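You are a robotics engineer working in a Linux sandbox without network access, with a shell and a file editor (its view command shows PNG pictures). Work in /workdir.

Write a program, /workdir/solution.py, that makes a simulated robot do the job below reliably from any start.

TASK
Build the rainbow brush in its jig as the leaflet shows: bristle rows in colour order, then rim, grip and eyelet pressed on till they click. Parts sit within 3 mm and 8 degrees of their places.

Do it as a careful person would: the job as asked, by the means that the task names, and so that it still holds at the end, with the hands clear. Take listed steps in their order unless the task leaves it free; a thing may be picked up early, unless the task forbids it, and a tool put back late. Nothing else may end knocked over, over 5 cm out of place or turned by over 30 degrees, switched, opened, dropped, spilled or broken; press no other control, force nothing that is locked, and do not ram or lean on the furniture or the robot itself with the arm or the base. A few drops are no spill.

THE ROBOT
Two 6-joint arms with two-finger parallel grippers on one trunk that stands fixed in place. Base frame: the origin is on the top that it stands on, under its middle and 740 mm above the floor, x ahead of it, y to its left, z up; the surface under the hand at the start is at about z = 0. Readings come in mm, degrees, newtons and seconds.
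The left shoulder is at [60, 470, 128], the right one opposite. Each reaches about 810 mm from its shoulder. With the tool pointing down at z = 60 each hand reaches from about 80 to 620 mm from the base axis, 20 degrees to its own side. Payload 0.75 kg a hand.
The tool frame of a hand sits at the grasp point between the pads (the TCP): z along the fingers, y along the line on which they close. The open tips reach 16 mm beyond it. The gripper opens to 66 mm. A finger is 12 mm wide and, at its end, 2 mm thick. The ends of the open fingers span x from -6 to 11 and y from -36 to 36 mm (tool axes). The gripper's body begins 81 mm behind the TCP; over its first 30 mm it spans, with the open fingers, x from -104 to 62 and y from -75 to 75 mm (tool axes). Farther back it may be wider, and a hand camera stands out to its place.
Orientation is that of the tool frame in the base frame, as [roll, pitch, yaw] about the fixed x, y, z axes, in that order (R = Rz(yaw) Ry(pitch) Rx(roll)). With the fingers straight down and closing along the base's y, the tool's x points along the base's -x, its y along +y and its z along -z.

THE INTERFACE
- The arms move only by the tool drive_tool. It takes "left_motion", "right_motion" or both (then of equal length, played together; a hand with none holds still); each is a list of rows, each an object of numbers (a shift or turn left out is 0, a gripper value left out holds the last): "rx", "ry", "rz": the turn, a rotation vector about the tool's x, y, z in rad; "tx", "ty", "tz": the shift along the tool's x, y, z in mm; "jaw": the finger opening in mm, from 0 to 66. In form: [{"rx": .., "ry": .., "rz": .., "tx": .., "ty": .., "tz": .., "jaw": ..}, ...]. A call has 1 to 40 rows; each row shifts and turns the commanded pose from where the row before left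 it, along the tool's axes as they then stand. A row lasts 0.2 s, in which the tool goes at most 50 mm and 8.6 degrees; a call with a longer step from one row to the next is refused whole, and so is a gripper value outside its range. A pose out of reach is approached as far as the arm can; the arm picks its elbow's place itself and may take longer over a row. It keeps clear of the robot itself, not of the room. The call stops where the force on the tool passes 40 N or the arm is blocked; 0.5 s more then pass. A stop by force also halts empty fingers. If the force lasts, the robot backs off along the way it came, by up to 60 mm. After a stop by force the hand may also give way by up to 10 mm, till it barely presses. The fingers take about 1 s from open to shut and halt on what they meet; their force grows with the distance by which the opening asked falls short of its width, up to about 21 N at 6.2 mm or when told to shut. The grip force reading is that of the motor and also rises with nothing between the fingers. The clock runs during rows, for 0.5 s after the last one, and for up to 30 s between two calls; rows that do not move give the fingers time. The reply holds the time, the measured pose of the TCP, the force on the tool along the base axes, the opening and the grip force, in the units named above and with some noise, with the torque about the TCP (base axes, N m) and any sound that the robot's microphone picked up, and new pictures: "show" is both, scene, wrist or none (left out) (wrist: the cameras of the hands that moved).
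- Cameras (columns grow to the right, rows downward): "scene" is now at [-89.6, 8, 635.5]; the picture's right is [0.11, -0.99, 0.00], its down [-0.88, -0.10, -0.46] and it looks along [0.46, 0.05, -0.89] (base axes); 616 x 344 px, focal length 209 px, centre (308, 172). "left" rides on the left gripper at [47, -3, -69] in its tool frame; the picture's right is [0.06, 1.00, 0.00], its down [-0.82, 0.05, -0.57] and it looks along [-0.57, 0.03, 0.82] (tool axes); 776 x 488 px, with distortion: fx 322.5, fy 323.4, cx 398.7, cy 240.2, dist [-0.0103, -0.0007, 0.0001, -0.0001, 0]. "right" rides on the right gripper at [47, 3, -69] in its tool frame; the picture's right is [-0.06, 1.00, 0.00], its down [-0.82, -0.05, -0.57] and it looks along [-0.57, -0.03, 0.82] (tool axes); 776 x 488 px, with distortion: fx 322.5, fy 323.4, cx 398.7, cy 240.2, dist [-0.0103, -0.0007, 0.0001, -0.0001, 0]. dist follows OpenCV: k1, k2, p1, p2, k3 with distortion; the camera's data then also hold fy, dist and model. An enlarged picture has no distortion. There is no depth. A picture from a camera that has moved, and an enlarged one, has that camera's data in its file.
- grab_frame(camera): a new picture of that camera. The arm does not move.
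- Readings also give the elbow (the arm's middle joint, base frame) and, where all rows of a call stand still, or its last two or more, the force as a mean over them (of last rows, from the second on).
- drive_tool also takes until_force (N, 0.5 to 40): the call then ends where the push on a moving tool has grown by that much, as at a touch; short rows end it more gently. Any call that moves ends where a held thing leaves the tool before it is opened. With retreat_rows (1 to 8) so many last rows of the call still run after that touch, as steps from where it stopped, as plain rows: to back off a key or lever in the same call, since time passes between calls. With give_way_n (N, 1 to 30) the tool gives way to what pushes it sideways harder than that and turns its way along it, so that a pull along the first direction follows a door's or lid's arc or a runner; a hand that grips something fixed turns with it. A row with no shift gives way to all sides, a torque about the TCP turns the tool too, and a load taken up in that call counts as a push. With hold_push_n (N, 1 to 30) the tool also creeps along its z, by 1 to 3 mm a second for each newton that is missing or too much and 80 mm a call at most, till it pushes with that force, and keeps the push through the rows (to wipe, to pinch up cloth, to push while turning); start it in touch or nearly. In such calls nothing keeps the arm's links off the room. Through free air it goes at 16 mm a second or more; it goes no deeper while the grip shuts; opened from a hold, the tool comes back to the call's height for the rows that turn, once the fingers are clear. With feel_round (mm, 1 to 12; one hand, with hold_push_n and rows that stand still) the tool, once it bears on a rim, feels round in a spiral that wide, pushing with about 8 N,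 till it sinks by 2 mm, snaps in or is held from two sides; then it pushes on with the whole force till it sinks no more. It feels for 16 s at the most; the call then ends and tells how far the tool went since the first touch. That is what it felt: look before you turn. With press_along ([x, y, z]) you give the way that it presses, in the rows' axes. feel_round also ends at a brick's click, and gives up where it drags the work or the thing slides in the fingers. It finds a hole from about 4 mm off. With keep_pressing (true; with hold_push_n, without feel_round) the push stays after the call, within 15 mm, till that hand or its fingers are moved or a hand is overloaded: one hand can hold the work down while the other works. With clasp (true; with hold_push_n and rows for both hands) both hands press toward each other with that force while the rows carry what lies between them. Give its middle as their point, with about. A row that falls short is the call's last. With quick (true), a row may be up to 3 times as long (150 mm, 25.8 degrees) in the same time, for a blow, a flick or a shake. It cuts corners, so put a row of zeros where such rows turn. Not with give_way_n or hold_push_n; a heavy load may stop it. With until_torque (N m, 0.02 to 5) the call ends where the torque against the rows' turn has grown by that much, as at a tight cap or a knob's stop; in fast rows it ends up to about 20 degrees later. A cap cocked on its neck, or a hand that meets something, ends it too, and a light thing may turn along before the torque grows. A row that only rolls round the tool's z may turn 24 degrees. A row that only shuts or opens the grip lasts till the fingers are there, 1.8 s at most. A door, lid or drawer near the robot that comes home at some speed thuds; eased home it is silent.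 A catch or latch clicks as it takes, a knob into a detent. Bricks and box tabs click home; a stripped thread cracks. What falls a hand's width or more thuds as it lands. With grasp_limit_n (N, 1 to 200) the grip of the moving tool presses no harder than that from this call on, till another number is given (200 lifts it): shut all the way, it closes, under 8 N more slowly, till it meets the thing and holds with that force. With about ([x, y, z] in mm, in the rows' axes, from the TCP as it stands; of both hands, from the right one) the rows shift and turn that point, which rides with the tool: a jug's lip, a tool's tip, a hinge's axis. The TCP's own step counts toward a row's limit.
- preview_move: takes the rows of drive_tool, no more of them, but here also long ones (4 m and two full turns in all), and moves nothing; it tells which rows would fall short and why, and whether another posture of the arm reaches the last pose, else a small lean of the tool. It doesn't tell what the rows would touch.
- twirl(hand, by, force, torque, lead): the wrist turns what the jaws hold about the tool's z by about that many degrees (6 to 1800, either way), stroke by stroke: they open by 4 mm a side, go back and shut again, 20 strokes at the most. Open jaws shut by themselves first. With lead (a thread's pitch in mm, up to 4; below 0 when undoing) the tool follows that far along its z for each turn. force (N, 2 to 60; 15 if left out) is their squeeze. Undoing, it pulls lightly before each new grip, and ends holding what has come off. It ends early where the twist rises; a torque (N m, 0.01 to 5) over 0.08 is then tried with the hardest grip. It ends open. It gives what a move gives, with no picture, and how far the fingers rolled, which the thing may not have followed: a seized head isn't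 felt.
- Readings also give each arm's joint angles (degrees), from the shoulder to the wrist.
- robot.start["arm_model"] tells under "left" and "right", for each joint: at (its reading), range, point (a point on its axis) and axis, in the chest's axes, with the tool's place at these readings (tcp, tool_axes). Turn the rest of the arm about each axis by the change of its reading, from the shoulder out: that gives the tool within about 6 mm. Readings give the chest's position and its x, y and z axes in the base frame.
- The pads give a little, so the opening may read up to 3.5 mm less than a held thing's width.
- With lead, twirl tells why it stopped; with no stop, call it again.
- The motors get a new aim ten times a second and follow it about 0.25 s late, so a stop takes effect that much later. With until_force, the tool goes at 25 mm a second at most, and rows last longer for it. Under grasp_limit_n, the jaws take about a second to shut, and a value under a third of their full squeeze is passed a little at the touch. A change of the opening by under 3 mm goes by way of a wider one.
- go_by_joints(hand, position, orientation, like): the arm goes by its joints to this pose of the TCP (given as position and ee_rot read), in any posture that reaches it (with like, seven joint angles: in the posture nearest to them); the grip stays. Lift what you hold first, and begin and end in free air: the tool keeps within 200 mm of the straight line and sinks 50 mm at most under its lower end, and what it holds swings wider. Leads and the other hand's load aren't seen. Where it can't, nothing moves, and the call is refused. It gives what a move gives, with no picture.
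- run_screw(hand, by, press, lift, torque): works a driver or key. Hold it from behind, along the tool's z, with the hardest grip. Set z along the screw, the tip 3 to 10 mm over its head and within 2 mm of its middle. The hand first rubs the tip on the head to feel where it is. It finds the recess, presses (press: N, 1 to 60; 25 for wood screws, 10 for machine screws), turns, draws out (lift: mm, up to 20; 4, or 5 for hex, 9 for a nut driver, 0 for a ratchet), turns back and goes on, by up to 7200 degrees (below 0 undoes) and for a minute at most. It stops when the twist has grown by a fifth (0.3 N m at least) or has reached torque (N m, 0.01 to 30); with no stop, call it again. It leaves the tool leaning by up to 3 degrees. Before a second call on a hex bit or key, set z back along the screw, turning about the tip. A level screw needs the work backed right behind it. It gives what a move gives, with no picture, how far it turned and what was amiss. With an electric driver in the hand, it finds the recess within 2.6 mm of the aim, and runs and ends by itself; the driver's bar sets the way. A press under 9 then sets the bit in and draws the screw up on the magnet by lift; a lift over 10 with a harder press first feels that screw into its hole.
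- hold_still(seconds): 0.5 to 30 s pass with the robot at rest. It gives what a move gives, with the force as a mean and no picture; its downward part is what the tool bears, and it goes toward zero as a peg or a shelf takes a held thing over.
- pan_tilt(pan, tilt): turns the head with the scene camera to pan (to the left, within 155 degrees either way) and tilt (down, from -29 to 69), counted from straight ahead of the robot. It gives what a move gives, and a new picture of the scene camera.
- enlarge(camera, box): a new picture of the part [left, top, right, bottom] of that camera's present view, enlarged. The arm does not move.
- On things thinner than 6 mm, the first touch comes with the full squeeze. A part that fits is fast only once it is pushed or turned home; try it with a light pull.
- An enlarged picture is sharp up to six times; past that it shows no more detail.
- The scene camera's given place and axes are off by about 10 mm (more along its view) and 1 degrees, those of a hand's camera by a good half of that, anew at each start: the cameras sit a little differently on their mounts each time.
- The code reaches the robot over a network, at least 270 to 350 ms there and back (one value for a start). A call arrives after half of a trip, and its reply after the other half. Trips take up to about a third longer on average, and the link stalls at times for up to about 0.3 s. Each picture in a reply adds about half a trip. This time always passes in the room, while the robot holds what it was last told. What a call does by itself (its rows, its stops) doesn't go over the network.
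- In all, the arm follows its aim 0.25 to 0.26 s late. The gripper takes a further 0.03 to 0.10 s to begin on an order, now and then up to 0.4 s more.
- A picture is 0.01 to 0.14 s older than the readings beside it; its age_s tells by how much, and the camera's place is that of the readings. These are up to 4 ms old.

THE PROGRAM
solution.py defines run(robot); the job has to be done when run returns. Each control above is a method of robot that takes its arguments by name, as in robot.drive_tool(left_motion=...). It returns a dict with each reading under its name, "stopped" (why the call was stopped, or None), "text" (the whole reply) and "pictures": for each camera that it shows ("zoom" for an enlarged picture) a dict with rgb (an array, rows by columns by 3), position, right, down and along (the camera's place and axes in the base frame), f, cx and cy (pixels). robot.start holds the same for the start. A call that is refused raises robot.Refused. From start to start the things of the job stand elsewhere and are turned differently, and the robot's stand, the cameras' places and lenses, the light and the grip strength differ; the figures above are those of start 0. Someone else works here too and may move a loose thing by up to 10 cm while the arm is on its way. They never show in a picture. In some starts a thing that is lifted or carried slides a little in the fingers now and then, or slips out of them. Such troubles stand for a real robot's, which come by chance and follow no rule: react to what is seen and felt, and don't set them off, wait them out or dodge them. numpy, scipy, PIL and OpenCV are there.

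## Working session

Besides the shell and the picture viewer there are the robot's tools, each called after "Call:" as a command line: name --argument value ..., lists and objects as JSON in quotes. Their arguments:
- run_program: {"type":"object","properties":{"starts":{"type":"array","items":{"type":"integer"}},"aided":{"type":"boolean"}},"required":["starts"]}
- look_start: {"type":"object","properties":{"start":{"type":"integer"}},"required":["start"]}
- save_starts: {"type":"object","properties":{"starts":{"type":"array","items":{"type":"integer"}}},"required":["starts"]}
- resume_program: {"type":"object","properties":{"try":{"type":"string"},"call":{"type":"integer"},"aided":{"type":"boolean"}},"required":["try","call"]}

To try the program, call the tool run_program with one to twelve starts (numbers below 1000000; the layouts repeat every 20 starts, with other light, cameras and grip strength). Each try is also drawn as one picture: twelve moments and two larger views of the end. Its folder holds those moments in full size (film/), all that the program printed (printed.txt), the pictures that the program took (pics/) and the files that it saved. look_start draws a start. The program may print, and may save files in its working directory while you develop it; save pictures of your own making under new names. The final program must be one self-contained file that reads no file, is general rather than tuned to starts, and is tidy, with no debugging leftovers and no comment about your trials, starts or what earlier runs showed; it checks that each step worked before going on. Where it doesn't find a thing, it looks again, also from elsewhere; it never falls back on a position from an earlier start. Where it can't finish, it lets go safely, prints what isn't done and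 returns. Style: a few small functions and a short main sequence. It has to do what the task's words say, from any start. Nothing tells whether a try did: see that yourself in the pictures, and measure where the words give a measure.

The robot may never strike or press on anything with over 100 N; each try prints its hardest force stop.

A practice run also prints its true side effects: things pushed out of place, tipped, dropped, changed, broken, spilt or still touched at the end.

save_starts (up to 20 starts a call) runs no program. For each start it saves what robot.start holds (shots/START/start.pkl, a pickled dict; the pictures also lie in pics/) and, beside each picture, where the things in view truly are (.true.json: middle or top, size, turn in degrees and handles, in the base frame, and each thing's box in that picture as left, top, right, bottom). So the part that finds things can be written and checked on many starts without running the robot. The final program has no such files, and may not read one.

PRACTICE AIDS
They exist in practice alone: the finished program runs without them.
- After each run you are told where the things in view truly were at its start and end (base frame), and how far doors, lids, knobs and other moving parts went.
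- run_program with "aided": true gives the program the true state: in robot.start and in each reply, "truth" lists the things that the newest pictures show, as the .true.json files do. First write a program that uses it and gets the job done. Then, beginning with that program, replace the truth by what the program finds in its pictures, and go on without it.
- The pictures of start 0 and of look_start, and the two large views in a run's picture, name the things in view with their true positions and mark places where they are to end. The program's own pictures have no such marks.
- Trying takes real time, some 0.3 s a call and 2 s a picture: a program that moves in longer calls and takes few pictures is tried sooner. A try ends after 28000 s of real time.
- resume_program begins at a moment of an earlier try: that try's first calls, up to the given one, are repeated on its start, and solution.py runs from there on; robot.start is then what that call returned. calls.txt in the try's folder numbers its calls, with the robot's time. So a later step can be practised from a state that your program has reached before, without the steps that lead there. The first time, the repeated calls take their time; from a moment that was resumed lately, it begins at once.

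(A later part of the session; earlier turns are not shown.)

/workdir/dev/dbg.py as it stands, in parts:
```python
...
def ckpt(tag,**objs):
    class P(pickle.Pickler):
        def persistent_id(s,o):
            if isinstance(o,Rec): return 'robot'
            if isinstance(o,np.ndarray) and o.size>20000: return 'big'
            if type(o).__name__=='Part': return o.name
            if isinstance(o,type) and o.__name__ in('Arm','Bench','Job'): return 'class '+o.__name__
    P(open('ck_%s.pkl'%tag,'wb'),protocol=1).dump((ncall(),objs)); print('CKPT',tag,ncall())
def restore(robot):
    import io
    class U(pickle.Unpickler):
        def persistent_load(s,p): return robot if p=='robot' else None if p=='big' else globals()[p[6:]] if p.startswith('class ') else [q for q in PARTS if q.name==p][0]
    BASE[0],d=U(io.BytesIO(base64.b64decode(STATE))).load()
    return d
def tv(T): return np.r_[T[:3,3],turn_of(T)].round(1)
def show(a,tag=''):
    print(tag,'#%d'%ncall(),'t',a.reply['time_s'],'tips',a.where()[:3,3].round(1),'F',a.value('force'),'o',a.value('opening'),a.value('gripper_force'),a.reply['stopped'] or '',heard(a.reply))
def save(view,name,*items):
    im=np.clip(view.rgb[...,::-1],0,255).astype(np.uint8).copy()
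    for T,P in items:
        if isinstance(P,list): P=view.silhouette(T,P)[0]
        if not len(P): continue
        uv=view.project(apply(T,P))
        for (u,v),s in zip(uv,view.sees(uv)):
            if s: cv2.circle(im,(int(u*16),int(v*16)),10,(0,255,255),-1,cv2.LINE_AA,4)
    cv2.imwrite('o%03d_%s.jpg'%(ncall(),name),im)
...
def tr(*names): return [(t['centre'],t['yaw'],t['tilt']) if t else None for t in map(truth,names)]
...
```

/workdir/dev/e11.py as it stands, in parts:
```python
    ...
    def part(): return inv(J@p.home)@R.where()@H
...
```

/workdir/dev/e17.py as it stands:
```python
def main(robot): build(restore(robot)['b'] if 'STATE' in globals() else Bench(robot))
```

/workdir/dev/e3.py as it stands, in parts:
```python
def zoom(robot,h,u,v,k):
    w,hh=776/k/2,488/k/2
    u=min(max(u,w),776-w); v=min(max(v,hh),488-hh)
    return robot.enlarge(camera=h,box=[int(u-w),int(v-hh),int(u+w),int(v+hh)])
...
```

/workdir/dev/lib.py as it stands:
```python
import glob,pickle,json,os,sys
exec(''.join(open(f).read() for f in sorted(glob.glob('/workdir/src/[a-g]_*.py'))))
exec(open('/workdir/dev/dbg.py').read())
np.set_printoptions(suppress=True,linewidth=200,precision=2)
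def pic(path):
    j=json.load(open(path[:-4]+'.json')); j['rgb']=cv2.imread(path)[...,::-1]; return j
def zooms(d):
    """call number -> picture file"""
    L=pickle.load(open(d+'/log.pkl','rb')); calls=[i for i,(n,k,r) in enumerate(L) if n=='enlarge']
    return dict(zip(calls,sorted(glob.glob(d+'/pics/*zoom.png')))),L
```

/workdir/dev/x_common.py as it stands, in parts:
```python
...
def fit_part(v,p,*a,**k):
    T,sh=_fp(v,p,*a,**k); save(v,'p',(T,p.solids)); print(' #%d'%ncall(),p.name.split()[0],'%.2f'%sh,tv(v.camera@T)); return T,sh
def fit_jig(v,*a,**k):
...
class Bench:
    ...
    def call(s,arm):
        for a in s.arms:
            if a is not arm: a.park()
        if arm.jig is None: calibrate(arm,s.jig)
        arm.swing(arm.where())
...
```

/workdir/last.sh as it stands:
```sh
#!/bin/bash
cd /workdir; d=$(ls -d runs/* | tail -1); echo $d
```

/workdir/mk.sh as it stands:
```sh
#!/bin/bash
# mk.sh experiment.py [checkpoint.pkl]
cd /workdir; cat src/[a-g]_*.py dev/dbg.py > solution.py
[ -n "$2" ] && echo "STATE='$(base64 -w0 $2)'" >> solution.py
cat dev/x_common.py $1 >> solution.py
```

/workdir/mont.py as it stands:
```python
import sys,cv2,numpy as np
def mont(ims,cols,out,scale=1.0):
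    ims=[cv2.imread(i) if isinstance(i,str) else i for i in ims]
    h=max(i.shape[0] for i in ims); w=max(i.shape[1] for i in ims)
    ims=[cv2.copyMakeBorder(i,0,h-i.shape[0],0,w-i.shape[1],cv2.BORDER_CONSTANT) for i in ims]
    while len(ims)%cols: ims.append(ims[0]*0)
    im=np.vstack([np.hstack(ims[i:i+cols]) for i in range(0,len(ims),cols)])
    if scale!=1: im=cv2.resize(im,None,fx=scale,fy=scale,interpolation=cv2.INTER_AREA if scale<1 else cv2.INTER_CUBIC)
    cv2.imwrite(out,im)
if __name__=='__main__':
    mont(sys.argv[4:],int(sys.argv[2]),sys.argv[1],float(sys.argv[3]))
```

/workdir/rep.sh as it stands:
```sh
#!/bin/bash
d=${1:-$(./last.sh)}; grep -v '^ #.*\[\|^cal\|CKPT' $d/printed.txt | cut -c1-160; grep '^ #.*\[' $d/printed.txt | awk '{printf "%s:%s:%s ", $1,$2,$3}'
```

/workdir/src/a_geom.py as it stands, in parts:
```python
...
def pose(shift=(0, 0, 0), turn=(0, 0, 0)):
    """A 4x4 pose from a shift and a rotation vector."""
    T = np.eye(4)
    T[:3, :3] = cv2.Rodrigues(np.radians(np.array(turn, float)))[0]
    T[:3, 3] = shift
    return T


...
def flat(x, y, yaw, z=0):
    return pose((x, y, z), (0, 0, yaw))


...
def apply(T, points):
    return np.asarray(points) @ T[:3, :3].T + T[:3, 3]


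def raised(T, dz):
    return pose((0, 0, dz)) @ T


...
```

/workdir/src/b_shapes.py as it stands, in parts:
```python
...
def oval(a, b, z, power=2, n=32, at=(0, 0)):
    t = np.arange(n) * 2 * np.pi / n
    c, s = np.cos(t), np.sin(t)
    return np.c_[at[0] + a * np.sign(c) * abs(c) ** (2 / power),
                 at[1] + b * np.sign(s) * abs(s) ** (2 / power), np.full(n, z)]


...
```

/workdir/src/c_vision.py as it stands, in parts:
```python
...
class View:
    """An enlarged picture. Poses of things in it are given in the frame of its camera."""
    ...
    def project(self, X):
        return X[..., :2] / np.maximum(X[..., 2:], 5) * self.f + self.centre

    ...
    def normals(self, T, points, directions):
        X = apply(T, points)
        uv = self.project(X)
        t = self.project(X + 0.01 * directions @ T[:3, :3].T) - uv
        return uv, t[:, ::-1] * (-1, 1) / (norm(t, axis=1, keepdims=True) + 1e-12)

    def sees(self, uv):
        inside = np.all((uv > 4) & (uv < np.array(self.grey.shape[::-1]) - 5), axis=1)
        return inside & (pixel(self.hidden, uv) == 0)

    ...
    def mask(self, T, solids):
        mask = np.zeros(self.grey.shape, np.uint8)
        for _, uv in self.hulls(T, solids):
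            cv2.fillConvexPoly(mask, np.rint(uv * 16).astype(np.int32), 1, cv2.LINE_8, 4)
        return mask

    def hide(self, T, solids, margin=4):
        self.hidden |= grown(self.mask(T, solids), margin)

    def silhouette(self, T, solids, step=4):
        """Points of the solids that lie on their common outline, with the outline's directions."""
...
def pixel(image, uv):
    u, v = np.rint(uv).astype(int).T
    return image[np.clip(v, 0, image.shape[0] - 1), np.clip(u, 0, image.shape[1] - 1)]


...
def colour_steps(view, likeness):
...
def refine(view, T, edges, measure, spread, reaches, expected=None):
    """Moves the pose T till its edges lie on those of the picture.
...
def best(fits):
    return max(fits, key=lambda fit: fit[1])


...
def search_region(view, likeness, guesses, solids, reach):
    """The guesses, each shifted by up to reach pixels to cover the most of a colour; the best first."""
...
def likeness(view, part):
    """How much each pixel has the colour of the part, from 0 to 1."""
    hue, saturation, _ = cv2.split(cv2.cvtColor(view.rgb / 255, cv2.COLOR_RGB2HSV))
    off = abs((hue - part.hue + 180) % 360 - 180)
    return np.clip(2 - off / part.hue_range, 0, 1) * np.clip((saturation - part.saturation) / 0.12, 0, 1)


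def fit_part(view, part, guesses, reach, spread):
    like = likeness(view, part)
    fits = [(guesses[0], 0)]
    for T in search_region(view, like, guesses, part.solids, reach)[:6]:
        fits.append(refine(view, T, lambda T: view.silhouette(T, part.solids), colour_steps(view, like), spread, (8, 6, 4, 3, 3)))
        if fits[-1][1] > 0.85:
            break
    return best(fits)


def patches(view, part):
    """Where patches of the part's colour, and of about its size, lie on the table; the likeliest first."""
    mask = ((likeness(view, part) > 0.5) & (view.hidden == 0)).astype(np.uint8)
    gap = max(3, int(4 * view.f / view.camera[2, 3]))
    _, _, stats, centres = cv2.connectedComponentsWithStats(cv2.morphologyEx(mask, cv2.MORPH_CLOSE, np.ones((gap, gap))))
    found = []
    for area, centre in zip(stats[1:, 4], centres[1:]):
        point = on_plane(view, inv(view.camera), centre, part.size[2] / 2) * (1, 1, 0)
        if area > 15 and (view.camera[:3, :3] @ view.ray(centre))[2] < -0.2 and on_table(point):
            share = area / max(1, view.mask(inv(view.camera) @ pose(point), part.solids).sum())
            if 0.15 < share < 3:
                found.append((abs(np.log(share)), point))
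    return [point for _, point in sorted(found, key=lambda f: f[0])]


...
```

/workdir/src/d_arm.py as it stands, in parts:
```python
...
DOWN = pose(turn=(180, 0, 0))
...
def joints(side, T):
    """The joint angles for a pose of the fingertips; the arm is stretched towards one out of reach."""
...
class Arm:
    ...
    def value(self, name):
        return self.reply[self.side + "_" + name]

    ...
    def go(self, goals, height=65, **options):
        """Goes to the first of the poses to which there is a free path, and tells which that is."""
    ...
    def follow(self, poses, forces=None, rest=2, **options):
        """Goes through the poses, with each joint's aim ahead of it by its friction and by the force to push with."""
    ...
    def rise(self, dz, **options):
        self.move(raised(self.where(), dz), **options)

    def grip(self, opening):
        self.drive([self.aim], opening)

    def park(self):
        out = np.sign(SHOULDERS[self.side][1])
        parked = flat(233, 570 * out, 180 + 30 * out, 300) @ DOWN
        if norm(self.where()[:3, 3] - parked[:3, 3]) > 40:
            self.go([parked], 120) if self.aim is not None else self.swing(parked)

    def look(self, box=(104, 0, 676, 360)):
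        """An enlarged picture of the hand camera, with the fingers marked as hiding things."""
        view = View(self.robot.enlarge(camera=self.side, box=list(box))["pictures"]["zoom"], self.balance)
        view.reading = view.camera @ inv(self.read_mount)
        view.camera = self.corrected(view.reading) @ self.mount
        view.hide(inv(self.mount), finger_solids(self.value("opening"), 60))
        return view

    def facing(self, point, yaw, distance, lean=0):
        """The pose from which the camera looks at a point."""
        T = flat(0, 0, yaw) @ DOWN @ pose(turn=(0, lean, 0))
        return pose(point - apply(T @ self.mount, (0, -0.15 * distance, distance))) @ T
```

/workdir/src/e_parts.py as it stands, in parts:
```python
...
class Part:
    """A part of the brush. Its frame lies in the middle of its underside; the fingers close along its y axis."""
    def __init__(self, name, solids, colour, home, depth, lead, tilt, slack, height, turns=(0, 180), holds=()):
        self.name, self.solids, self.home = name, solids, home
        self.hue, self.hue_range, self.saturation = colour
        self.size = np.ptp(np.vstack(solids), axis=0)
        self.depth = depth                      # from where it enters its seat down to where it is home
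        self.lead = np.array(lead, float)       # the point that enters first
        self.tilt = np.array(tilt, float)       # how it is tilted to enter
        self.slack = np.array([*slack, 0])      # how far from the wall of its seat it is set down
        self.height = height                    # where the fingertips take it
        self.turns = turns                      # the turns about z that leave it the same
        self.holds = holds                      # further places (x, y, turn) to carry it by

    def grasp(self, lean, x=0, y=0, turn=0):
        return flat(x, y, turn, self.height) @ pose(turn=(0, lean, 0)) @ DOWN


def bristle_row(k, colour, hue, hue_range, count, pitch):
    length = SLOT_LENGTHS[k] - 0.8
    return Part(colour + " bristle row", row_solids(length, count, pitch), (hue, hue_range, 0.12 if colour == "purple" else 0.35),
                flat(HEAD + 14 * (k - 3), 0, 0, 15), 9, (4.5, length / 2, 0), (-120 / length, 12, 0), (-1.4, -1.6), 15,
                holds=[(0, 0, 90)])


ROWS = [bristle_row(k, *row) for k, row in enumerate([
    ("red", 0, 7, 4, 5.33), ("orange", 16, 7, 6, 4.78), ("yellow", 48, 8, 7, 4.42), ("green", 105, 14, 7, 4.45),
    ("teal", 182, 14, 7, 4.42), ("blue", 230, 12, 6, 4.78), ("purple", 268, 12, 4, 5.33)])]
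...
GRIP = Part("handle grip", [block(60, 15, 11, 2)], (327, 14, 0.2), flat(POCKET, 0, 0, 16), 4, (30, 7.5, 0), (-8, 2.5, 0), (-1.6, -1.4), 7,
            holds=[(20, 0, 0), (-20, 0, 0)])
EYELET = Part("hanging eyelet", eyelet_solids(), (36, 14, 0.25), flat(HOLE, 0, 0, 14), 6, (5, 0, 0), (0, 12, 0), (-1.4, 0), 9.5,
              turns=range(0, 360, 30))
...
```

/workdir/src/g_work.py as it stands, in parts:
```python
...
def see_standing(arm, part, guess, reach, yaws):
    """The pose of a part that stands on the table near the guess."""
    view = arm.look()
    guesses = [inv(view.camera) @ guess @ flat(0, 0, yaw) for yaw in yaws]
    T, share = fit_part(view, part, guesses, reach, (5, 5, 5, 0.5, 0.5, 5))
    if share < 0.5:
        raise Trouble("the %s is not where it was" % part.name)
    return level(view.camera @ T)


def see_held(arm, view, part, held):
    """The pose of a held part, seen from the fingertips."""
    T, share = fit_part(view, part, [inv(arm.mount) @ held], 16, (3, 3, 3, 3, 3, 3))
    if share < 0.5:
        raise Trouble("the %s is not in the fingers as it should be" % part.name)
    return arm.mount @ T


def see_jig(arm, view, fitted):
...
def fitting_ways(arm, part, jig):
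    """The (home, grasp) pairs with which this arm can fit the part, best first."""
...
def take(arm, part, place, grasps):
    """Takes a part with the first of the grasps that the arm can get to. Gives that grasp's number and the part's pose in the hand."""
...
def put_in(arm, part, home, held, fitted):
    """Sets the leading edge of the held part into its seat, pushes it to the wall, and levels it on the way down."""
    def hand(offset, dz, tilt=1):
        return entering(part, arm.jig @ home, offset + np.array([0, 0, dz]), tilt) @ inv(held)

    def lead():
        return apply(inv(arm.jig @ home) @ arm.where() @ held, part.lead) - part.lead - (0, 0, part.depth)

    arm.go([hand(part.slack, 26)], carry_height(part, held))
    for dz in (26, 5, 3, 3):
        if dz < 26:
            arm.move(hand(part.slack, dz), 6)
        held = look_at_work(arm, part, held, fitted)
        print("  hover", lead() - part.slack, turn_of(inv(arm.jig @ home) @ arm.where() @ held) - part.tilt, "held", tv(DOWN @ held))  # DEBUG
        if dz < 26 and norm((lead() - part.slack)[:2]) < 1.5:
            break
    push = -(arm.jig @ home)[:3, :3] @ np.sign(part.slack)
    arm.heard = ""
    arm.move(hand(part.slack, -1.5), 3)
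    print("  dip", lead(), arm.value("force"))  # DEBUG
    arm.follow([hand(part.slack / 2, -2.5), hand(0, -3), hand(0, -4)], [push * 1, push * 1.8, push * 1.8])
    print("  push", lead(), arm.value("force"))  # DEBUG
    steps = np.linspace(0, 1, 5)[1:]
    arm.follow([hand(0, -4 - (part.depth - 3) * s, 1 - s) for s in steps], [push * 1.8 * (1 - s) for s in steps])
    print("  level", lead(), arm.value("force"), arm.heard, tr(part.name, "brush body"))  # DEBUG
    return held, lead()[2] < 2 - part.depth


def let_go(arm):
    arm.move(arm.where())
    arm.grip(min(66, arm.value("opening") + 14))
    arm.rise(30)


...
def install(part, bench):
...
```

View /workdir/v/m.png

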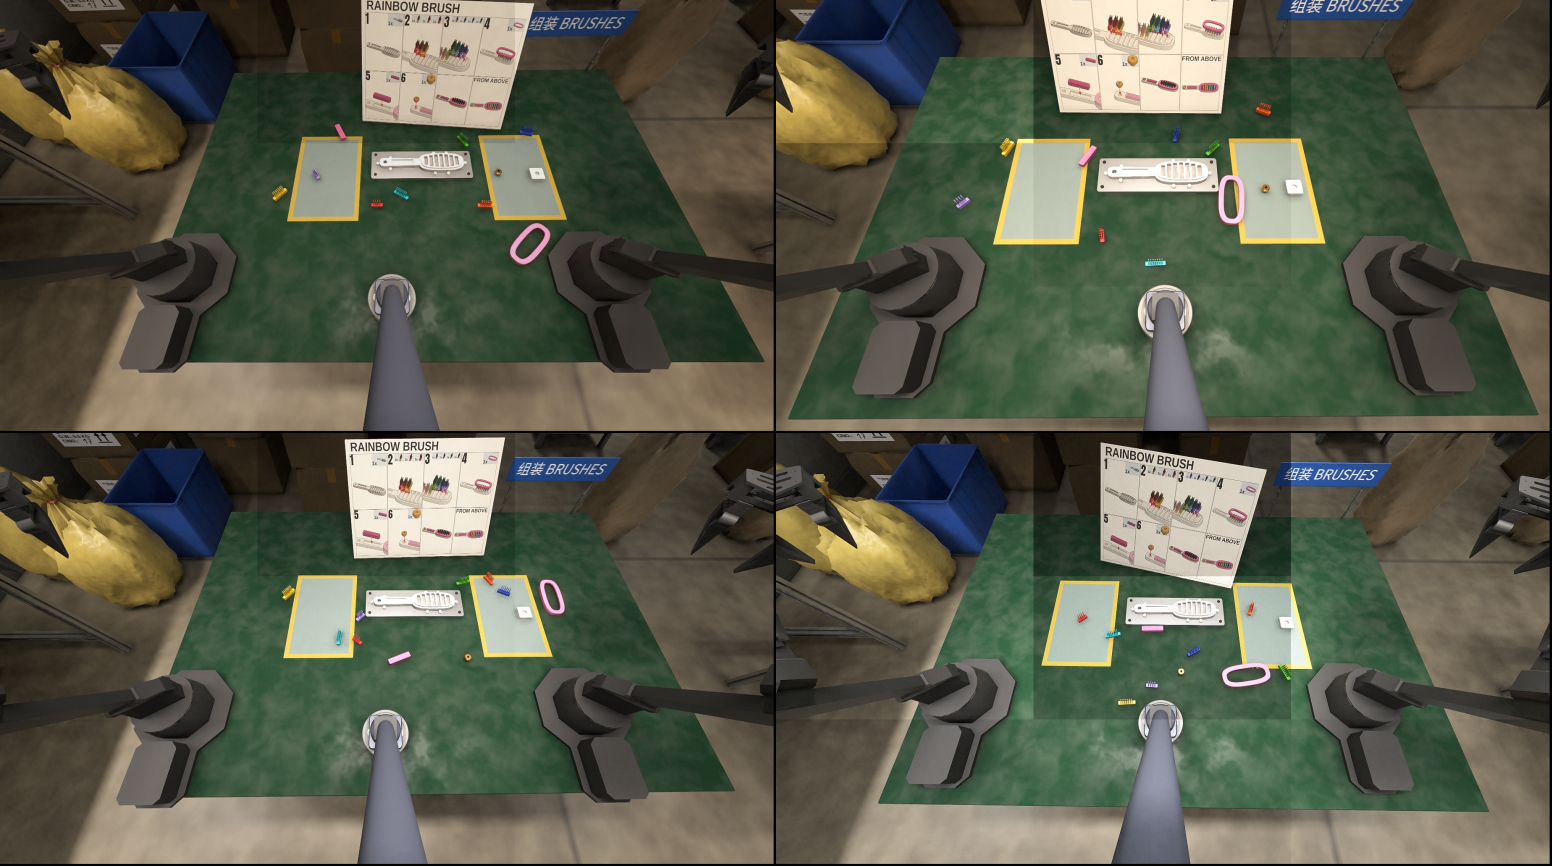

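```bash
cd /workdir && ./rep.sh runs/028_start1 | head -60; ls runs/028_start1/*.jpg | head -50; python3 mont.py v/m.png 2 0.9 runs/028_start1/o365_p.jpg runs/028_start1/o371_p.jpg runs/028_start1/o373_p.jpg runs/028_start1/o375_p.jpg
```

```text
== handle grip 352
  hover [ 1.02 -1.29 28.16] [ 1.29 -0.01  0.82] held [-0.1 -0.2 -5.5 -0.2 -7.8  0.2]
  hover [-2.6  -1.31  5.94] [-0.81 -1.49  0.25] held [-3.3 -0.4 -6.8 -0.9 -9.3  0.2]
  hover [3.73 0.16 2.93] [ 2.19  0.62 -0.11] held [-0.7 -0.  -5.5  0.8 -8.5  0.3]
  hover [-3.87 -0.31  5.67] [0.43 0.44 0.11] held [-3.5 -0.1 -6.4  0.8 -8.6  0.3]
  dip [-1.97 -1.16 -0.1 ] [5.1, -9.4, -1.0]
  push [-1.87  0.44 -0.28] [6.6, -9.2, 7.7]
  level [-1.67  0.29  0.19] [-5.7, 8.9, 1.2]  [([368.0, -31.0, 26.0], -91.0, 2), ([369.0, -86.0, 16.0], -90.0, 0)]
  MISS handle grip
  hover [ 4.86  1.2  21.73] [-0.21 -0.06 -0.48] held [-0.1 -0.1 -5.4  0.6 -8.1  0.1]
  hover [-4.23 -0.28  6.73] [-0.48 -0.04  0.08] held [-3.6 -0.2 -6.4  0.4 -8.5  0.2]
  hover [3.82 0.53 2.32] [ 0.4   0.58 -0.03] held [-0.1 -0.1 -5.3  0.6 -7.9  0.1]
  hover [-3.58  0.2   5.6 ] [-0.05 -0.54 -0.05] held [-3.6 -0.1 -6.3  0.7 -8.4  0.2]
  dip [-2.15 -0.44 -0.26] [5.5, -9.9, -0.6]
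  push [-0.33  2.24  0.3 ] [2.7, -0.9, 7.6]
  level [-1.48  1.24  0.02] [-6.0, 10.1, 1.4]  [([368.0, -31.0, 26.0], -90.0, 1), ([370.0, -86.0, 16.0], -91.0, 0)]
  MISS handle grip
  hover [ 5.77 -0.07 23.97] [-1.69 -0.44  0.32] held [ 0.3 -0.1 -6.7 -0.  -8.7  0.1]
  hover [-4.61 -0.55  7.44] [ 0.07  2.17 -0.31] held [-3.5  0.  -6.5  0.3 -7.  -0.2]
  hover [ 2.78 -0.47  5.24] [ 0.45 -0.42  0.63] held [ 0.1 -0.1 -7.   0.7 -8.1  0.2]
  hover [-3.48 -0.33  6.42] [ 0.03 -2.6   0.63] held [ -3.1  -0.2  -8.1   0.9 -10.4   0.5]
  dip [-2.25 -0.47 -0.34] [5.0, -8.7, -1.2]
  push [-0.77  1.3  -0.16] [3.4, -4.1, 6.5]
  level [-1.16  1.05  0.05] [-6.1, 8.3, 0.7]  [([369.0, -31.0, 26.0], -91.0, 2), ([370.0, -86.0, 16.0], -90.0, 0)]
  MISS handle grip
  hover [ 4.99 -0.16 25.51] [ 0.14  0.57 -0.35] held [ 0.3 -0.1 -6.7  0.4 -9.4  0.1]
  hover [-1.53 -0.93  9.39] [-0.23  2.52 -0.54] held [ 0.1  0.1 -6.3  0.8 -7.6 -0.3]
  hover [-3.63 -0.19  6.11] [-0.16 -1.18  0.23] held [-3.3 -0.  -7.4  1.  -9.   0.1]
  hover [ 3.87 -0.03  2.31] [-0.44 -0.46  0.07] held [ 0.4 -0.  -6.6  0.6 -9.2  0.2]
  dip [-2.11 -1.94  0.79] [-4.5, 8.4, 0.1]
  push [ 0.98  0.42 -3.82] [3.4, -2.7, 3.4]
  level [-0.46 -0.3  -1.98] [-6.3, 8.5, -0.4]  [([370.0, -34.0, 23.0], -90.0, 1), ([370.0, -87.0, 16.0], -90.0, 0)]
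  MISS handle grip
  hover [ 1.37 -1.18 28.08] [-0.52 -0.59 -0.03] held [ 0.3 -0.1 -6.7 -0.1 -9.3  0.1]
  hover [-4.03  0.47  5.25] [ 0.19 -0.25  0.12] held [-3.2 -0.2 -7.7  0.4 -9.9  0.2]
  hover [3.66 0.11 2.86] [ 0.03  0.77 -0.23] held [ 0.4 -0.1 -6.6  0.4 -9.2  0.1]
  hover [-4.07 -0.28  4.93] [ 0.32 -0.    0.11] held [-3.3 -0.1 -7.6  0.8 -9.4  0.1]
  dip [-1.58 -1.01 -0.3 ] [4.7, -9.5, 0.1]
  push [ 0.38  1.21 -1.49] [-1.2, 3.1, 4.0]
  level [-0.46 -0.14 -1.57] [-6.8, 9.9, -1.2]  [([370.0, -30.0, 24.0], -90.0, 2), ([369.0, -86.0, 16.0], -90.0, 0)]
  MISS handle grip
  hover [ 4.85 -1.36 26.43] [ 0.53 -2.75  0.17] held [  0.7  -0.1  -6.7  -0.1 -11.7  -0.1]
  hover [-3.7   0.97  5.11] [-0.07 -1.76  0.38] held [ -3.1  -0.3  -8.1  -0.1 -13.3   0.2]
  hover [3.61 1.35 2.54] [ 0.59  0.75 -0.06] held [ -0.1  -0.1  -6.9   0.6 -12.3   0.2]
  hover [-4.4  -0.88  5.34] [ 0.33  0.13 -0.02] held [ -3.6  -0.1  -7.9   1.1 -12.2   0.2]
  dip [-2.07 -0.41  0.72] [4.1, -9.5, 0.5]
  push [-0.41  0.96  0.48] [2.5, -0.9, 6.4]
  level [-1.52  0.1   0.19] [-5.4, 8.2, 1.4]  [([369.0, -30.0, 26.0], -90.0, 2), ([369.0, -86.0, 16.0], -90.0, 0)]
  MISS handle grip
DONE handle grip 456 [([370.0, -28.0, 23.0], -90.0, 4), ([369.0, -86.0, 16.0], -90.0, 0)]
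== hanging eyelet 456
Traceback (most recent call last):
  File "solution.py", line 913, in run
    try: main(Rec(robot))
         ~~~~^^^^^^^^^^^^
  File "solution.py", line 962, in main
runs/028_start1/o360_p.jpg
runs/028_start1/o365_p.jpg
runs/028_start1/o367_p.jpg
runs/028_start1/o373_j.jpg
runs/028_start1/o373_p.jpg
runs/028_start1/o375_j.jpg
runs/028_start1/o375_p.jpg
runs/028_start1/o377_j.jpg
runs/028_start1/o377_p.jpg
runs/028_start1/o379_j.jpg
runs/028_start1/o379_p.jpg
runs/028_start1/o387_j.jpg
runs/028_start1/o387_p.jpg
runs/028_start1/o389_j.jpg
runs/028_start1/o389_p.jpg
runs/028_start1/o391_j.jpg
runs/028_start1/o391_p.jpg
runs/028_start1/o393_j.jpg
runs/028_start1/o393_p.jpg
runs/028_start1/o401_j.jpg
runs/028_start1/o401_p.jpg
runs/028_start1/o403_j.jpg
runs/028_start1/o403_p.jpg
runs/028_start1/o405_j.jpg
runs/028_start1/o405_p.jpg
runs/028_start1/o407_j.jpg
runs/028_start1/o407_p.jpg
runs/028_start1/o415_j.jpg
runs/028_start1/o415_p.jpg
runs/028_start1/o417_j.jpg
runs/028_start1/o417_p.jpg
runs/028_start1/o419_j.jpg
runs/028_start1/o419_p.jpg
runs/028_start1/o421_j.jpg
runs/028_start1/o421_p.jpg
runs/028_start1/o429_j.jpg
runs/028_start1/o429_p.jpg
runs/028_start1/o431_j.jpg
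runs/028_start1/o431_p.jpg
runs/028_start1/o433_j.jpg
runs/028_start1/o433_p.jpg
runs/028_start1/o435_j.jpg
runs/028_start1/o435_p.jpg
runs/028_start1/o443_j.jpg
runs/028_start1/o443_p.jpg
runs/028_start1/o445_j.jpg
runs/028_start1/o445_p.jpg
runs/028_start1/o447_j.jpg
runs/028_start1/o447_p.jpg
runs/028_start1/o449_j.jpg[ WARN:0@0.012] global loadsave.cpp:275 findDecoder imread_('runs/028_start1/o371_p.jpg'): can't open/read file: check file path/integrity
Traceback (most recent call last):
  File "/workdir/mont.py", line 11, in <module>
    mont(sys.argv[4:],int(sys.argv[2]),sys.argv[1],float(sys.argv[3]))
    ~~~~^^^^^^^^^^^^^^^^^^^^^^^^^^^^^^^^^^^^^^^^^^^^^^^^^^^^^^^^^^^^^^
  File "/workdir/mont.py", line 4, in mont
    h=max(i.shape[0] for i in ims); w=max(i.shape[1] for i in ims)
  File "/workdir/mont.py", line 4, in <genexpr>
    h=max(i.shape[0] for i in ims); w=max(i.shape[1] for i in ims)
          ^^^^^^^
AttributeError: 'NoneType' object has no attribute 'shape'
```

```bash
cd /workdir && python3 mont.py v/m.png 2 0.9 runs/028_start1/o367_p.jpg runs/028_start1/o373_p.jpg runs/028_start1/o375_p.jpg runs/028_start1/o377_p.jpg
```

```text
(no output)
```

View /workdir/v/m.png

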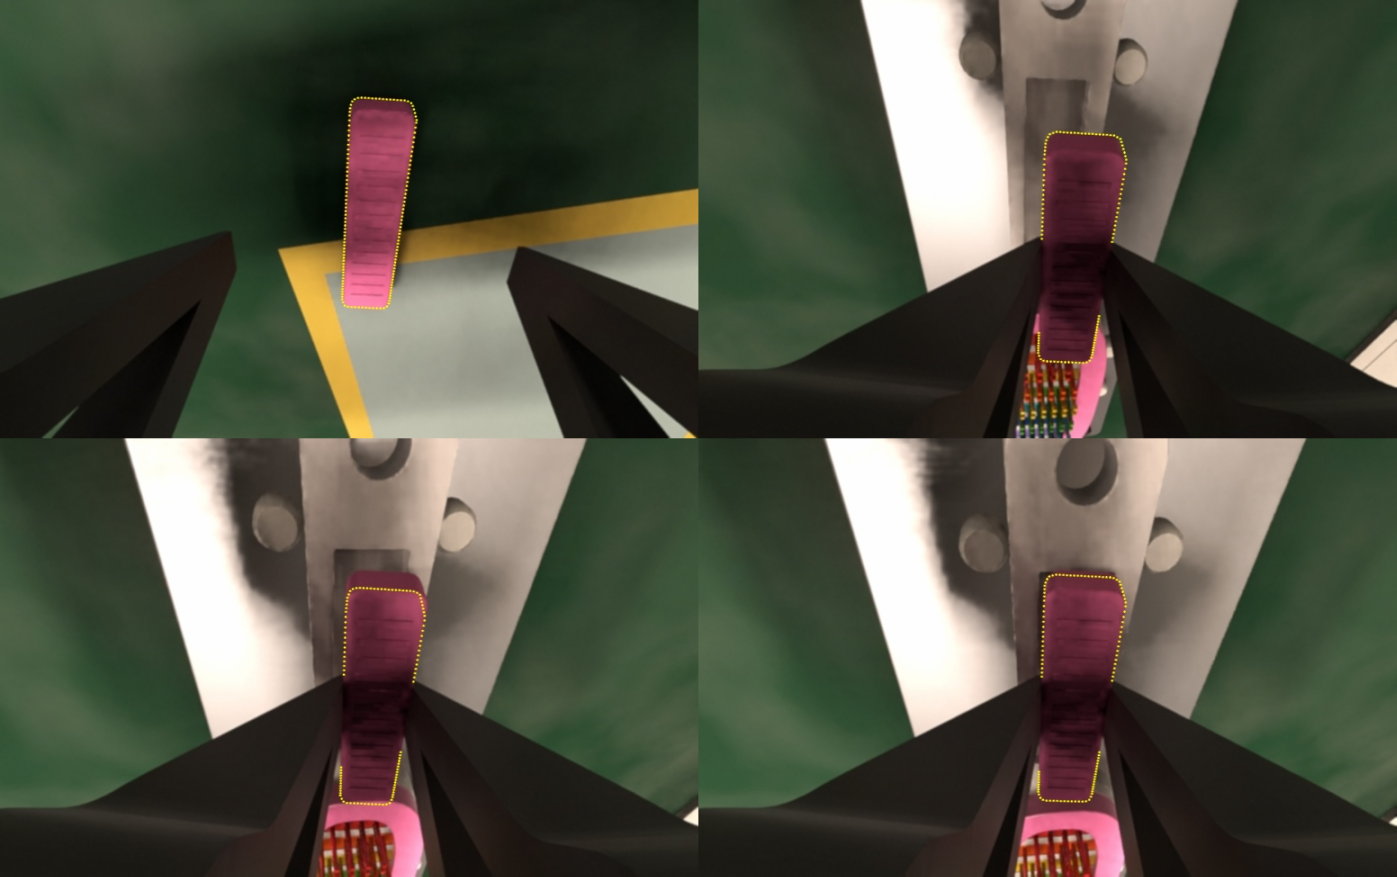

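```bash
cd /workdir && python3 - <<'E'
import re
s=open('src/c_vision.py').read()
old=s[s.index("def fit_part(view"):s.index("def patches(")]
new='''def fit_part(view, part, guesses, reach, spread):
    """The best pose of a part near one of the guesses, and the share of its outline that the picture confirms."""
    def edges(T):
        return view.silhouette(T, part.solids)

    like, fits = likeness(view, part), [(guesses[0], 0, 0)]
    starts = search_region(view, like, guesses, part.solids, reach)[:6]
    for T in guesses + starts if len(guesses) == 1 else starts:
        T, share = refine(view, T, edges, colour_steps(view, like), spread, (8, 6, 4, 3, 3))
        if share:
            uv, n = view.normals(T, *edges(T))
            leak = (pixel(like, uv + 5 * n) * view.sees(uv + 5 * n)).sum() / max(1, view.sees(uv).sum())
            fits.append((T, share - 2 * leak + 1, share))
        if fits[-1][1] > 1.85:
            break
    return best(fits)[::2]


'''
s=s.replace(old,new)
open('src/c_vision.py','w').write(s)
s=open('src/g_work.py').read()
s=s.replace('''    view = arm.look()
    held = see_held(arm, view, part, held)
    view.hide(inv(arm.mount) @ held, part.solids)
    see_jig(arm, view, fitted)
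''','''    view = arm.look()
    held = see_held(arm, view, part, held)
    view.hide(inv(arm.mount) @ held, part.solids)
    see_jig(arm, view, fitted)
''')
open('src/g_work.py','w').write(s)
E
./mk.sh dev/e17.py runs/027_start1/ck_grip.pkl
```

```text
(no output)
```

Call:
resume_program --try "027_start1" --call 352 --aided true

```text
start 1: the program crashed; ended at 645 s after 41 calls; force stops 0; side effects: rb green is still touched; rb rim is still touched; picture: runs/030_start1/film.png
truly, at the start (base frame, mm): red bristle row middle [142.0, -16.0, 14.0], turned -159.0 degrees; orange bristle row middle [278.0, -386.0, 14.0], turned 141.0 degrees; yellow bristle row middle [433.0, 186.0, 14.0], turned -65.0 degrees; green bristle row middle [545.0, -475.0, 14.0], turned 103.0 degrees; teal bristle row middle [494.0, 190.0, 14.0], turned 161.0 degrees; blue bristle row middle [418.0, -352.0, 14.0], turned -70.0 degrees; purple bristle row middle [515.0, -24.0, 14.0], turned 62.0 degrees; brush rim middle [224.0, -104.0, 5.0], turned 94.0 degrees; handle grip middle [190.0, 115.0, 6.0], turned -13.0 degrees; hanging eyelet middle [456.0, -161.0, 7.0], turned -96.0 degrees; brush body middle [370.0, -86.0, 16.0], turned -90.0 degrees; eyelet stand middle [335.0, -400.0, 5.0], turned -90.0 degrees; leaflet middle [663.0, 29.0, 133.0], turned -91.0 degrees
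truly, at the end (base frame, mm): red bristle row middle [370.0, -99.0, 29.0], turned -90.0 degrees; orange bristle row middle [369.0, -112.0, 29.0], turned -90.0 degrees; yellow bristle row middle [369.0, -127.0, 29.0], turned -91.0 degrees; green bristle row middle [369.0, -141.0, 29.0], turned -90.0 degrees; teal bristle row middle [369.0, -155.0, 29.0], turned -90.0 degrees; blue bristle row middle [369.0, -168.0, 29.0], turned 89.0 degrees; purple bristle row middle [369.0, -183.0, 29.0], turned 89.0 degrees; brush rim middle [369.0, -141.0, 25.0], turned 89.0 degrees; handle grip middle [370.0, -34.0, 23.0], turned -90.0 degrees; hanging eyelet middle [456.0, -161.0, 7.0], turned -96.0 degrees; brush body middle [369.0, -87.0, 16.0], turned -90.0 degrees; eyelet stand middle [335.0, -400.0, 5.0], turned -90.0 degrees; leaflet middle [663.0, 29.0, 133.0], turned -91.0 degrees
== handle grip 352
CKPT grip 352
 #360 handle 0.51 [189.8 104.2  -0.3   0.   -0.  161.1]
 #360 handle 0.22 [ 386.7 -152.3    0.5    0.     0.     1.1]
 #365 handle 0.85 [189.7 106.8   0.2  -0.1  -0.  164.9]
 #371 handle 0.88 [367.  -46.1  48.9  -8.9  -3.9  88.4]
 #371 jig 0.94 [364.2 -98.6  -0.4   0.8  -0.9 -91.6]
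  hover [ 0.52 -1.26 27.04] [0.87 0.4  0.2 ] held [ 0.5 -0.1 -6.7  0.1 -7.4 -0.1]
 #373 handle 0.87 [367.3 -46.8  29.6  -8.9  -4.1  88.1]
 #373 jig 0.95 [364.2 -98.6  -0.5   1.   -0.9 -91.7]
  hover [ 0.28 -1.19  7.61] [ 0.92  0.41 -0.04] held [ 0.4 -0.1 -7.   0.6 -7.2 -0. ]
  dip [-1.1  -1.61 -1.12] [0.8, -2.9, 2.3]
  push [ 0.37  0.16 -3.97] [3.2, -4.2, 2.5]
  level [-1.03 -0.22 -2.55] [-5.1, 7.9, -0.9]  [([370.0, -34.0, 23.0], -90.0, 0), ([370.0, -86.0, 16.0], -90.0, 0)]
DONE handle grip 379 [([370.0, -34.0, 23.0], -90.0, 0), ([370.0, -87.0, 16.0], -90.0, 0)]
== hanging eyelet 379
CKPT eyelet 379
 #388 hanging 0.37 [ 461.8 -162.8   -0.2   -0.    -0.    80.1]
 #388 hanging 0.32 [ 701.8 -104.6    0.5    0.    -0.    30. ]
 #388 hanging 0.53 [ 368.3 -112.9   -0.3    0.     0.    20.2]
 #393 hanging 0.49 [ 377.3 -118.5    1.8    0.     0.  -130. ]
Traceback (most recent call last):
  File "solution.py", line 921, in run
    try: main(Rec(robot))
         ~~~~^^^^^^^^^^^^
  File "solution.py", line 970, in main
    def main(robot): build(restore(robot)['b'] if 'STATE' in globals() else Bench(robot))
                     ~~~~~^^^^^^^^^^^^^^^^^^^^^^^^^^^^^^^^^^^^^^^^^^^^^^^^^^^^^^^^^^^^^^^
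  File "solution.py", line 967, in build
    if install(p,b): break
       ~~~~~~~^^^^^
  File "solution.py", line 854, in install
    taken = take(arm, part, place, [grasp for _, grasp in ways])
  File "solution.py", line 761, in take
    return k, pick(arm, part, T, grasp)
              ~~~~^^^^^^^^^^^^^^^^^^^^^
  File "solution.py", line 708, in pick
    place = see_standing(arm, part, place, 60, range(-12, 13, 4))
  File "solution.py", line 682, in see_standing
    raise Trouble("the %s is not where it was" % part.name)
<run_path>.Trouble: the hanging eyelet is not where it was
```

```bash
cd /workdir && python3 - <<'E'
s=open('src/g_work.py').read()
s=s.replace('''    return held, lead()[2] < 2 - part.depth
''','''    for force in (4, 8, 12, 16, 20, 25, 30):
        if part in ROWS or arm.heard:
            break
        arm.follow([hand(0, -part.depth, 0)], [np.array([0, 0, -force])])
        print("  press", force, lead(), arm.value("force"), arm.heard, tr(part.name, "brush body"))  # DEBUG
    return held, lead()[2] < 2 - part.depth
''')
open('src/g_work.py','w').write(s)
E
cat > dev/e19.py <<'E'
def main(robot):
    b=restore(robot)['b']
    install(GRIP,b); b.fitted.append(GRIP); ckpt('eyelet',b=b)
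    pt=b.points[EYELET]
    for arm in b.arms[:1]:
        b.call(arm)
        w=joints(arm.side,pose(pt)@DOWN)[0]
        for d,lean in ((200,0),(150,0)):
            arm.go([arm.facing(pt,w+180,d,lean)],jaw=66); v=arm.look((35,0,741,444)); v=arm.look(); 
        W=pose(arm.jig[:3,3]-b.jig[:3,3])@flat(*pt[:2],w+180)
        for dz in (24,12):
            arm.go([raised(W@EYELET.grasp(8),dz)]); v=arm.look(); save(v,'e',(inv(v.camera)@W,EYELET.solids))
        ckpt('over',b=b,W=W)
E
./mk.sh dev/e19.py runs/027_start1/ck_grip.pkl
```

```text
(no output)
```

Call:
resume_program --try "027_start1" --call 352 --aided true

```text
start 1: the program ran to its end; ended at 656 s after 52 calls; force stops 0; side effects: none; picture: runs/031_start1/film.png
truly, at the start (base frame, mm): red bristle row middle [142.0, -16.0, 14.0], turned -159.0 degrees; orange bristle row middle [278.0, -386.0, 14.0], turned 141.0 degrees; yellow bristle row middle [433.0, 186.0, 14.0], turned -65.0 degrees; green bristle row middle [545.0, -475.0, 14.0], turned 103.0 degrees; teal bristle row middle [494.0, 190.0, 14.0], turned 161.0 degrees; blue bristle row middle [418.0, -352.0, 14.0], turned -70.0 degrees; purple bristle row middle [515.0, -24.0, 14.0], turned 62.0 degrees; brush rim middle [224.0, -104.0, 5.0], turned 94.0 degrees; handle grip middle [190.0, 115.0, 6.0], turned -13.0 degrees; hanging eyelet middle [456.0, -161.0, 7.0], turned -96.0 degrees; brush body middle [370.0, -86.0, 16.0], turned -90.0 degrees; eyelet stand middle [335.0, -400.0, 5.0], turned -90.0 degrees; leaflet middle [663.0, 29.0, 133.0], turned -91.0 degrees
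truly, at the end (base frame, mm): orange bristle row middle [370.0, -111.0, 29.0], turned -90.0 degrees; yellow bristle row middle [370.0, -126.0, 29.0], turned -90.0 degrees; green bristle row middle [369.0, -140.0, 29.0], turned -90.0 degrees; teal bristle row middle [369.0, -154.0, 29.0], turned -90.0 degrees; blue bristle row middle [369.0, -167.0, 29.0], turned 90.0 degrees; brush rim middle [369.0, -140.0, 25.0], turned 90.0 degrees; handle grip middle [370.0, -33.0, 21.0], turned -90.0 degrees; hanging eyelet middle [456.0, -161.0, 7.0], turned -96.0 degrees; brush body middle [369.0, -86.0, 16.0], turned -90.0 degrees; eyelet stand middle [335.0, -400.0, 5.0], turned -90.0 degrees; leaflet middle [663.0, 29.0, 133.0], turned -91.0 degrees
 #360 handle 0.51 [189.7 104.2  -0.4   0.   -0.  161.1]
 #360 handle 0.22 [ 389.7 -152.     0.2    0.    -0.    -0.9]
 #365 handle 0.92 [189.7 106.9   0.2  -0.1   0.  164.9]
 #371 handle 0.89 [367.7 -45.5  50.1  -8.6  -4.1  88.6]
 #371 jig 0.98 [364.1 -98.6  -0.4   0.8  -0.9 -91.6]
  hover [ 1.32 -2.05 28.15] [0.88 0.16 0.32] held [ 1.4 -0.1 -6.3  0.3 -7.6  0.2]
 #373 handle 0.89 [366.8 -47.5  30.2  -9.   -4.5  88. ]
 #373 jig 0.86 [364.1 -98.9  -0.5   0.8  -0.8 -91.6]
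  hover [ 0.12 -0.91  8.36] [ 0.37  0.15 -0.15] held [ 1.4 -0.1 -6.4  0.8 -7.5  0.2]
  dip [-0.74 -2.25 -2.6 ] [2.2, -3.2, 4.9]
  push [ 0.73  0.58 -3.06] [2.6, -2.2, 2.9]
  level [-1.06 -0.51 -2.33] [-5.9, 7.9, -0.3]  [([370.0, -34.0, 23.0], -90.0, 2), ([370.0, -86.0, 16.0], -90.0, 0)]
  press 4 [ 0.08  0.32 -2.73] [4.2, -7.7, 2.3]  [([370.0, -33.0, 23.0], -90.0, 2), ([370.0, -86.0, 16.0], -90.0, 0)]
  #378 None ['heard: snap']
  press 8 [ 0.11  0.19 -4.  ] [1.6, -2.8, 10.0] snap [([370.0, -33.0, 21.0], -90.0, 0), ([370.0, -86.0, 16.0], -90.0, 0)]
DONE handle grip 381 [([370.0, -33.0, 21.0], -90.0, 0), ([369.0, -86.0, 16.0], -90.0, 0)]
CKPT eyelet 381
CKPT over 404
```

```bash
cd /workdir && ls runs/031_start1/pics/*zoom.png | tail -6; python3 - <<'E'
exec(open('dev/lib.py').read())
import mont
fs=sorted(glob.glob('runs/031_start1/pics/*zoom.png'))[-6:]
ims=[]
for f in fs:
    p=pic(f); v=View(p); like=likeness(v,EYELET); 
    uv=v.project(apply(inv(v.camera),[456+3,-161,7])); u,w=uv.astype(int)
    im=cv2.copyMakeBorder(cv2.imread(f),100,100,100,100,cv2.BORDER_CONSTANT)[w:w+200,u:u+200]
    ims.append(cv2.resize(im,None,fx=2,fy=2,interpolation=cv2.INTER_CUBIC))
mont.mont(ims,3,'v/m.png')
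E
```

```text
runs/031_start1/pics/437_zoom.png
runs/031_start1/pics/438_zoom.png
runs/031_start1/pics/442_zoom.png
runs/031_start1/pics/443_zoom.png
runs/031_start1/pics/447_zoom.png
runs/031_start1/pics/451_zoom.png
```

View /workdir/v/m.png

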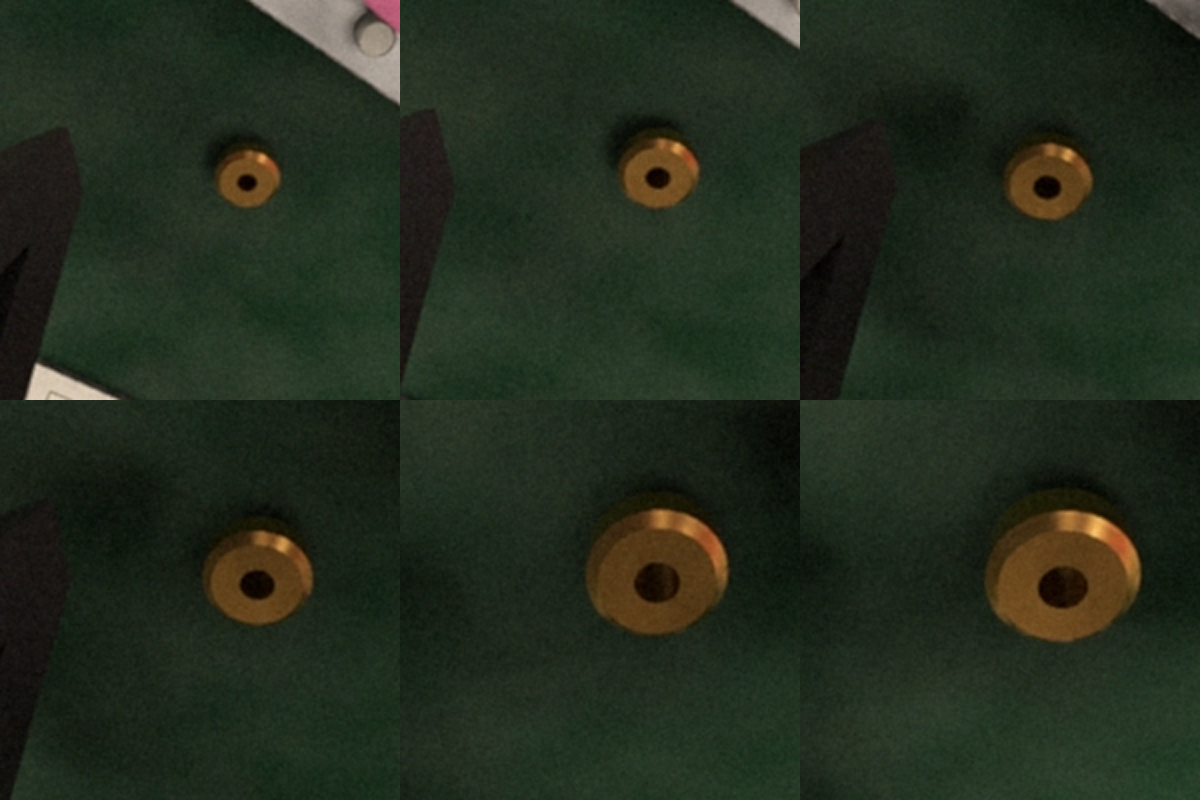

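```bash
cd /workdir && python3 - <<'E'
s=open('src/c_vision.py').read()
s=s.replace('''    def edges(T):
        return view.silhouette(T, part.solids)

    like, fits''','''    def edges(T):
        return part.outline(view, T)

    like, fits''').replace("search_region(view, like, guesses, part.solids, reach)","search_region(view, like, guesses, part.coloured, reach)")
s=s.replace("view.mask(inv(view.camera) @ pose(point), part.solids)","view.mask(inv(view.camera) @ pose(point), part.coloured)")
open('src/c_vision.py','w').write(s)
s=open('src/e_parts.py').read()
s=s.replace("self.name, self.solids, self.home = name, solids, home","self.name, self.solids, self.coloured, self.home = name, solids, solids, home")
s=s.replace('''

def bristle_row(''','''
    def outline(self, view, T):
        return view.silhouette(T, self.solids)


class Eyelet(Part):
    """Its polished sides mirror what is around, so it is known by its top and the hole in that."""

    def __init__(self, *data, **more):
        super().__init__(*data, **more)
        self.coloured = [self.solids[0][self.solids[0][:, 2] > 12]]

    def outline(self, view, T):
        points, directions = view.silhouette(T, self.solids, 2)
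        hole, top = oval(2.6, 2.6, 14, n=24), points[:, 2] > 12.4
        return np.vstack([points[top], hole]), np.vstack([directions[top], np.cross(hole, (0, 0, 1))])


def bristle_row(''').replace('EYELET = Part(','EYELET = Eyelet(')
open('src/e_parts.py','w').write(s)
s=open('dev/dbg.py').read()
s=s.replace("if type(o).__name__=='Part'","if type(o).__name__ in('Part','Eyelet')").replace("if isinstance(P,list): P=view.silhouette(T,P)[0]","if isinstance(P,list): P=view.silhouette(T,P)[0]\n        if isinstance(P,Part): P=P.outline(view,T)[0]")
open('dev/dbg.py','w').write(s)
s=open('dev/x_common.py').read()
s=s.replace("save(v,'p',(T,p.solids))","save(v,'p',(T,p))")
open('dev/x_common.py','w').write(s)
E
python3 - <<'E'
exec(open('/workdir/dev/lib.py').read())
fs=sorted(glob.glob('/workdir/runs/031_start1/pics/*zoom.png'))[-6:]
for f in fs:
    v=View(pic(f)); G=inv(v.camera)@flat(459,-161,0)
    T,sh=fit_part(v,EYELET,[G],60,(5,5,5,.5,.5,5)); print(round(sh,2),tv(v.camera@T))
    P,D=EYELET.outline(v,T); uv,n=v.normals(T,P,D); c=v.project(apply(T,(0,0,14))); print(np.sign(((uv-c)*n).sum(1))[[0,-1]])
E
cat > dev/e20.py <<'E'
def main(robot):
    d=restore(robot); b=d['b']; arm=b.arms[0]; p=EYELET
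    ways=fitting_ways(arm,p,arm.jig)
    k,held=take(arm,p,d['W'],[g for _,g in ways]); show(arm)
    for _ in range(3):
        held,ok=put_in(arm,p,ways[k][0],held,b.fitted)
        if ok: break
        arm.rise(20)
    let_go(arm); arm.grip(66); arm.look(); arm.park()
E
./mk.sh dev/e20.py runs/031_start1/ck_over.pkl
```

```text
0.9 [ 443.5 -156.4   -1.1   -0.     0.    -0. ]
[ 1. -1.]
0.8 [ 443.7 -156.3   -1.5   -0.     0.    -0. ]
[ 1. -1.]
0.93 [ 448.2 -157.1   -2.6   -0.     0.     0.1]
[ 1. -1.]
0.8 [ 447.7 -157.5   -1.6   -0.     0.     0. ]
[ 1. -1.]
0.75 [ 449.3 -159.8   -0.7   -0.     0.     0.1]
[ 1. -1.]
0.8 [ 449.8 -159.4   -0.9   -0.1    0.1    0.1]
[ 1. -1.]
```

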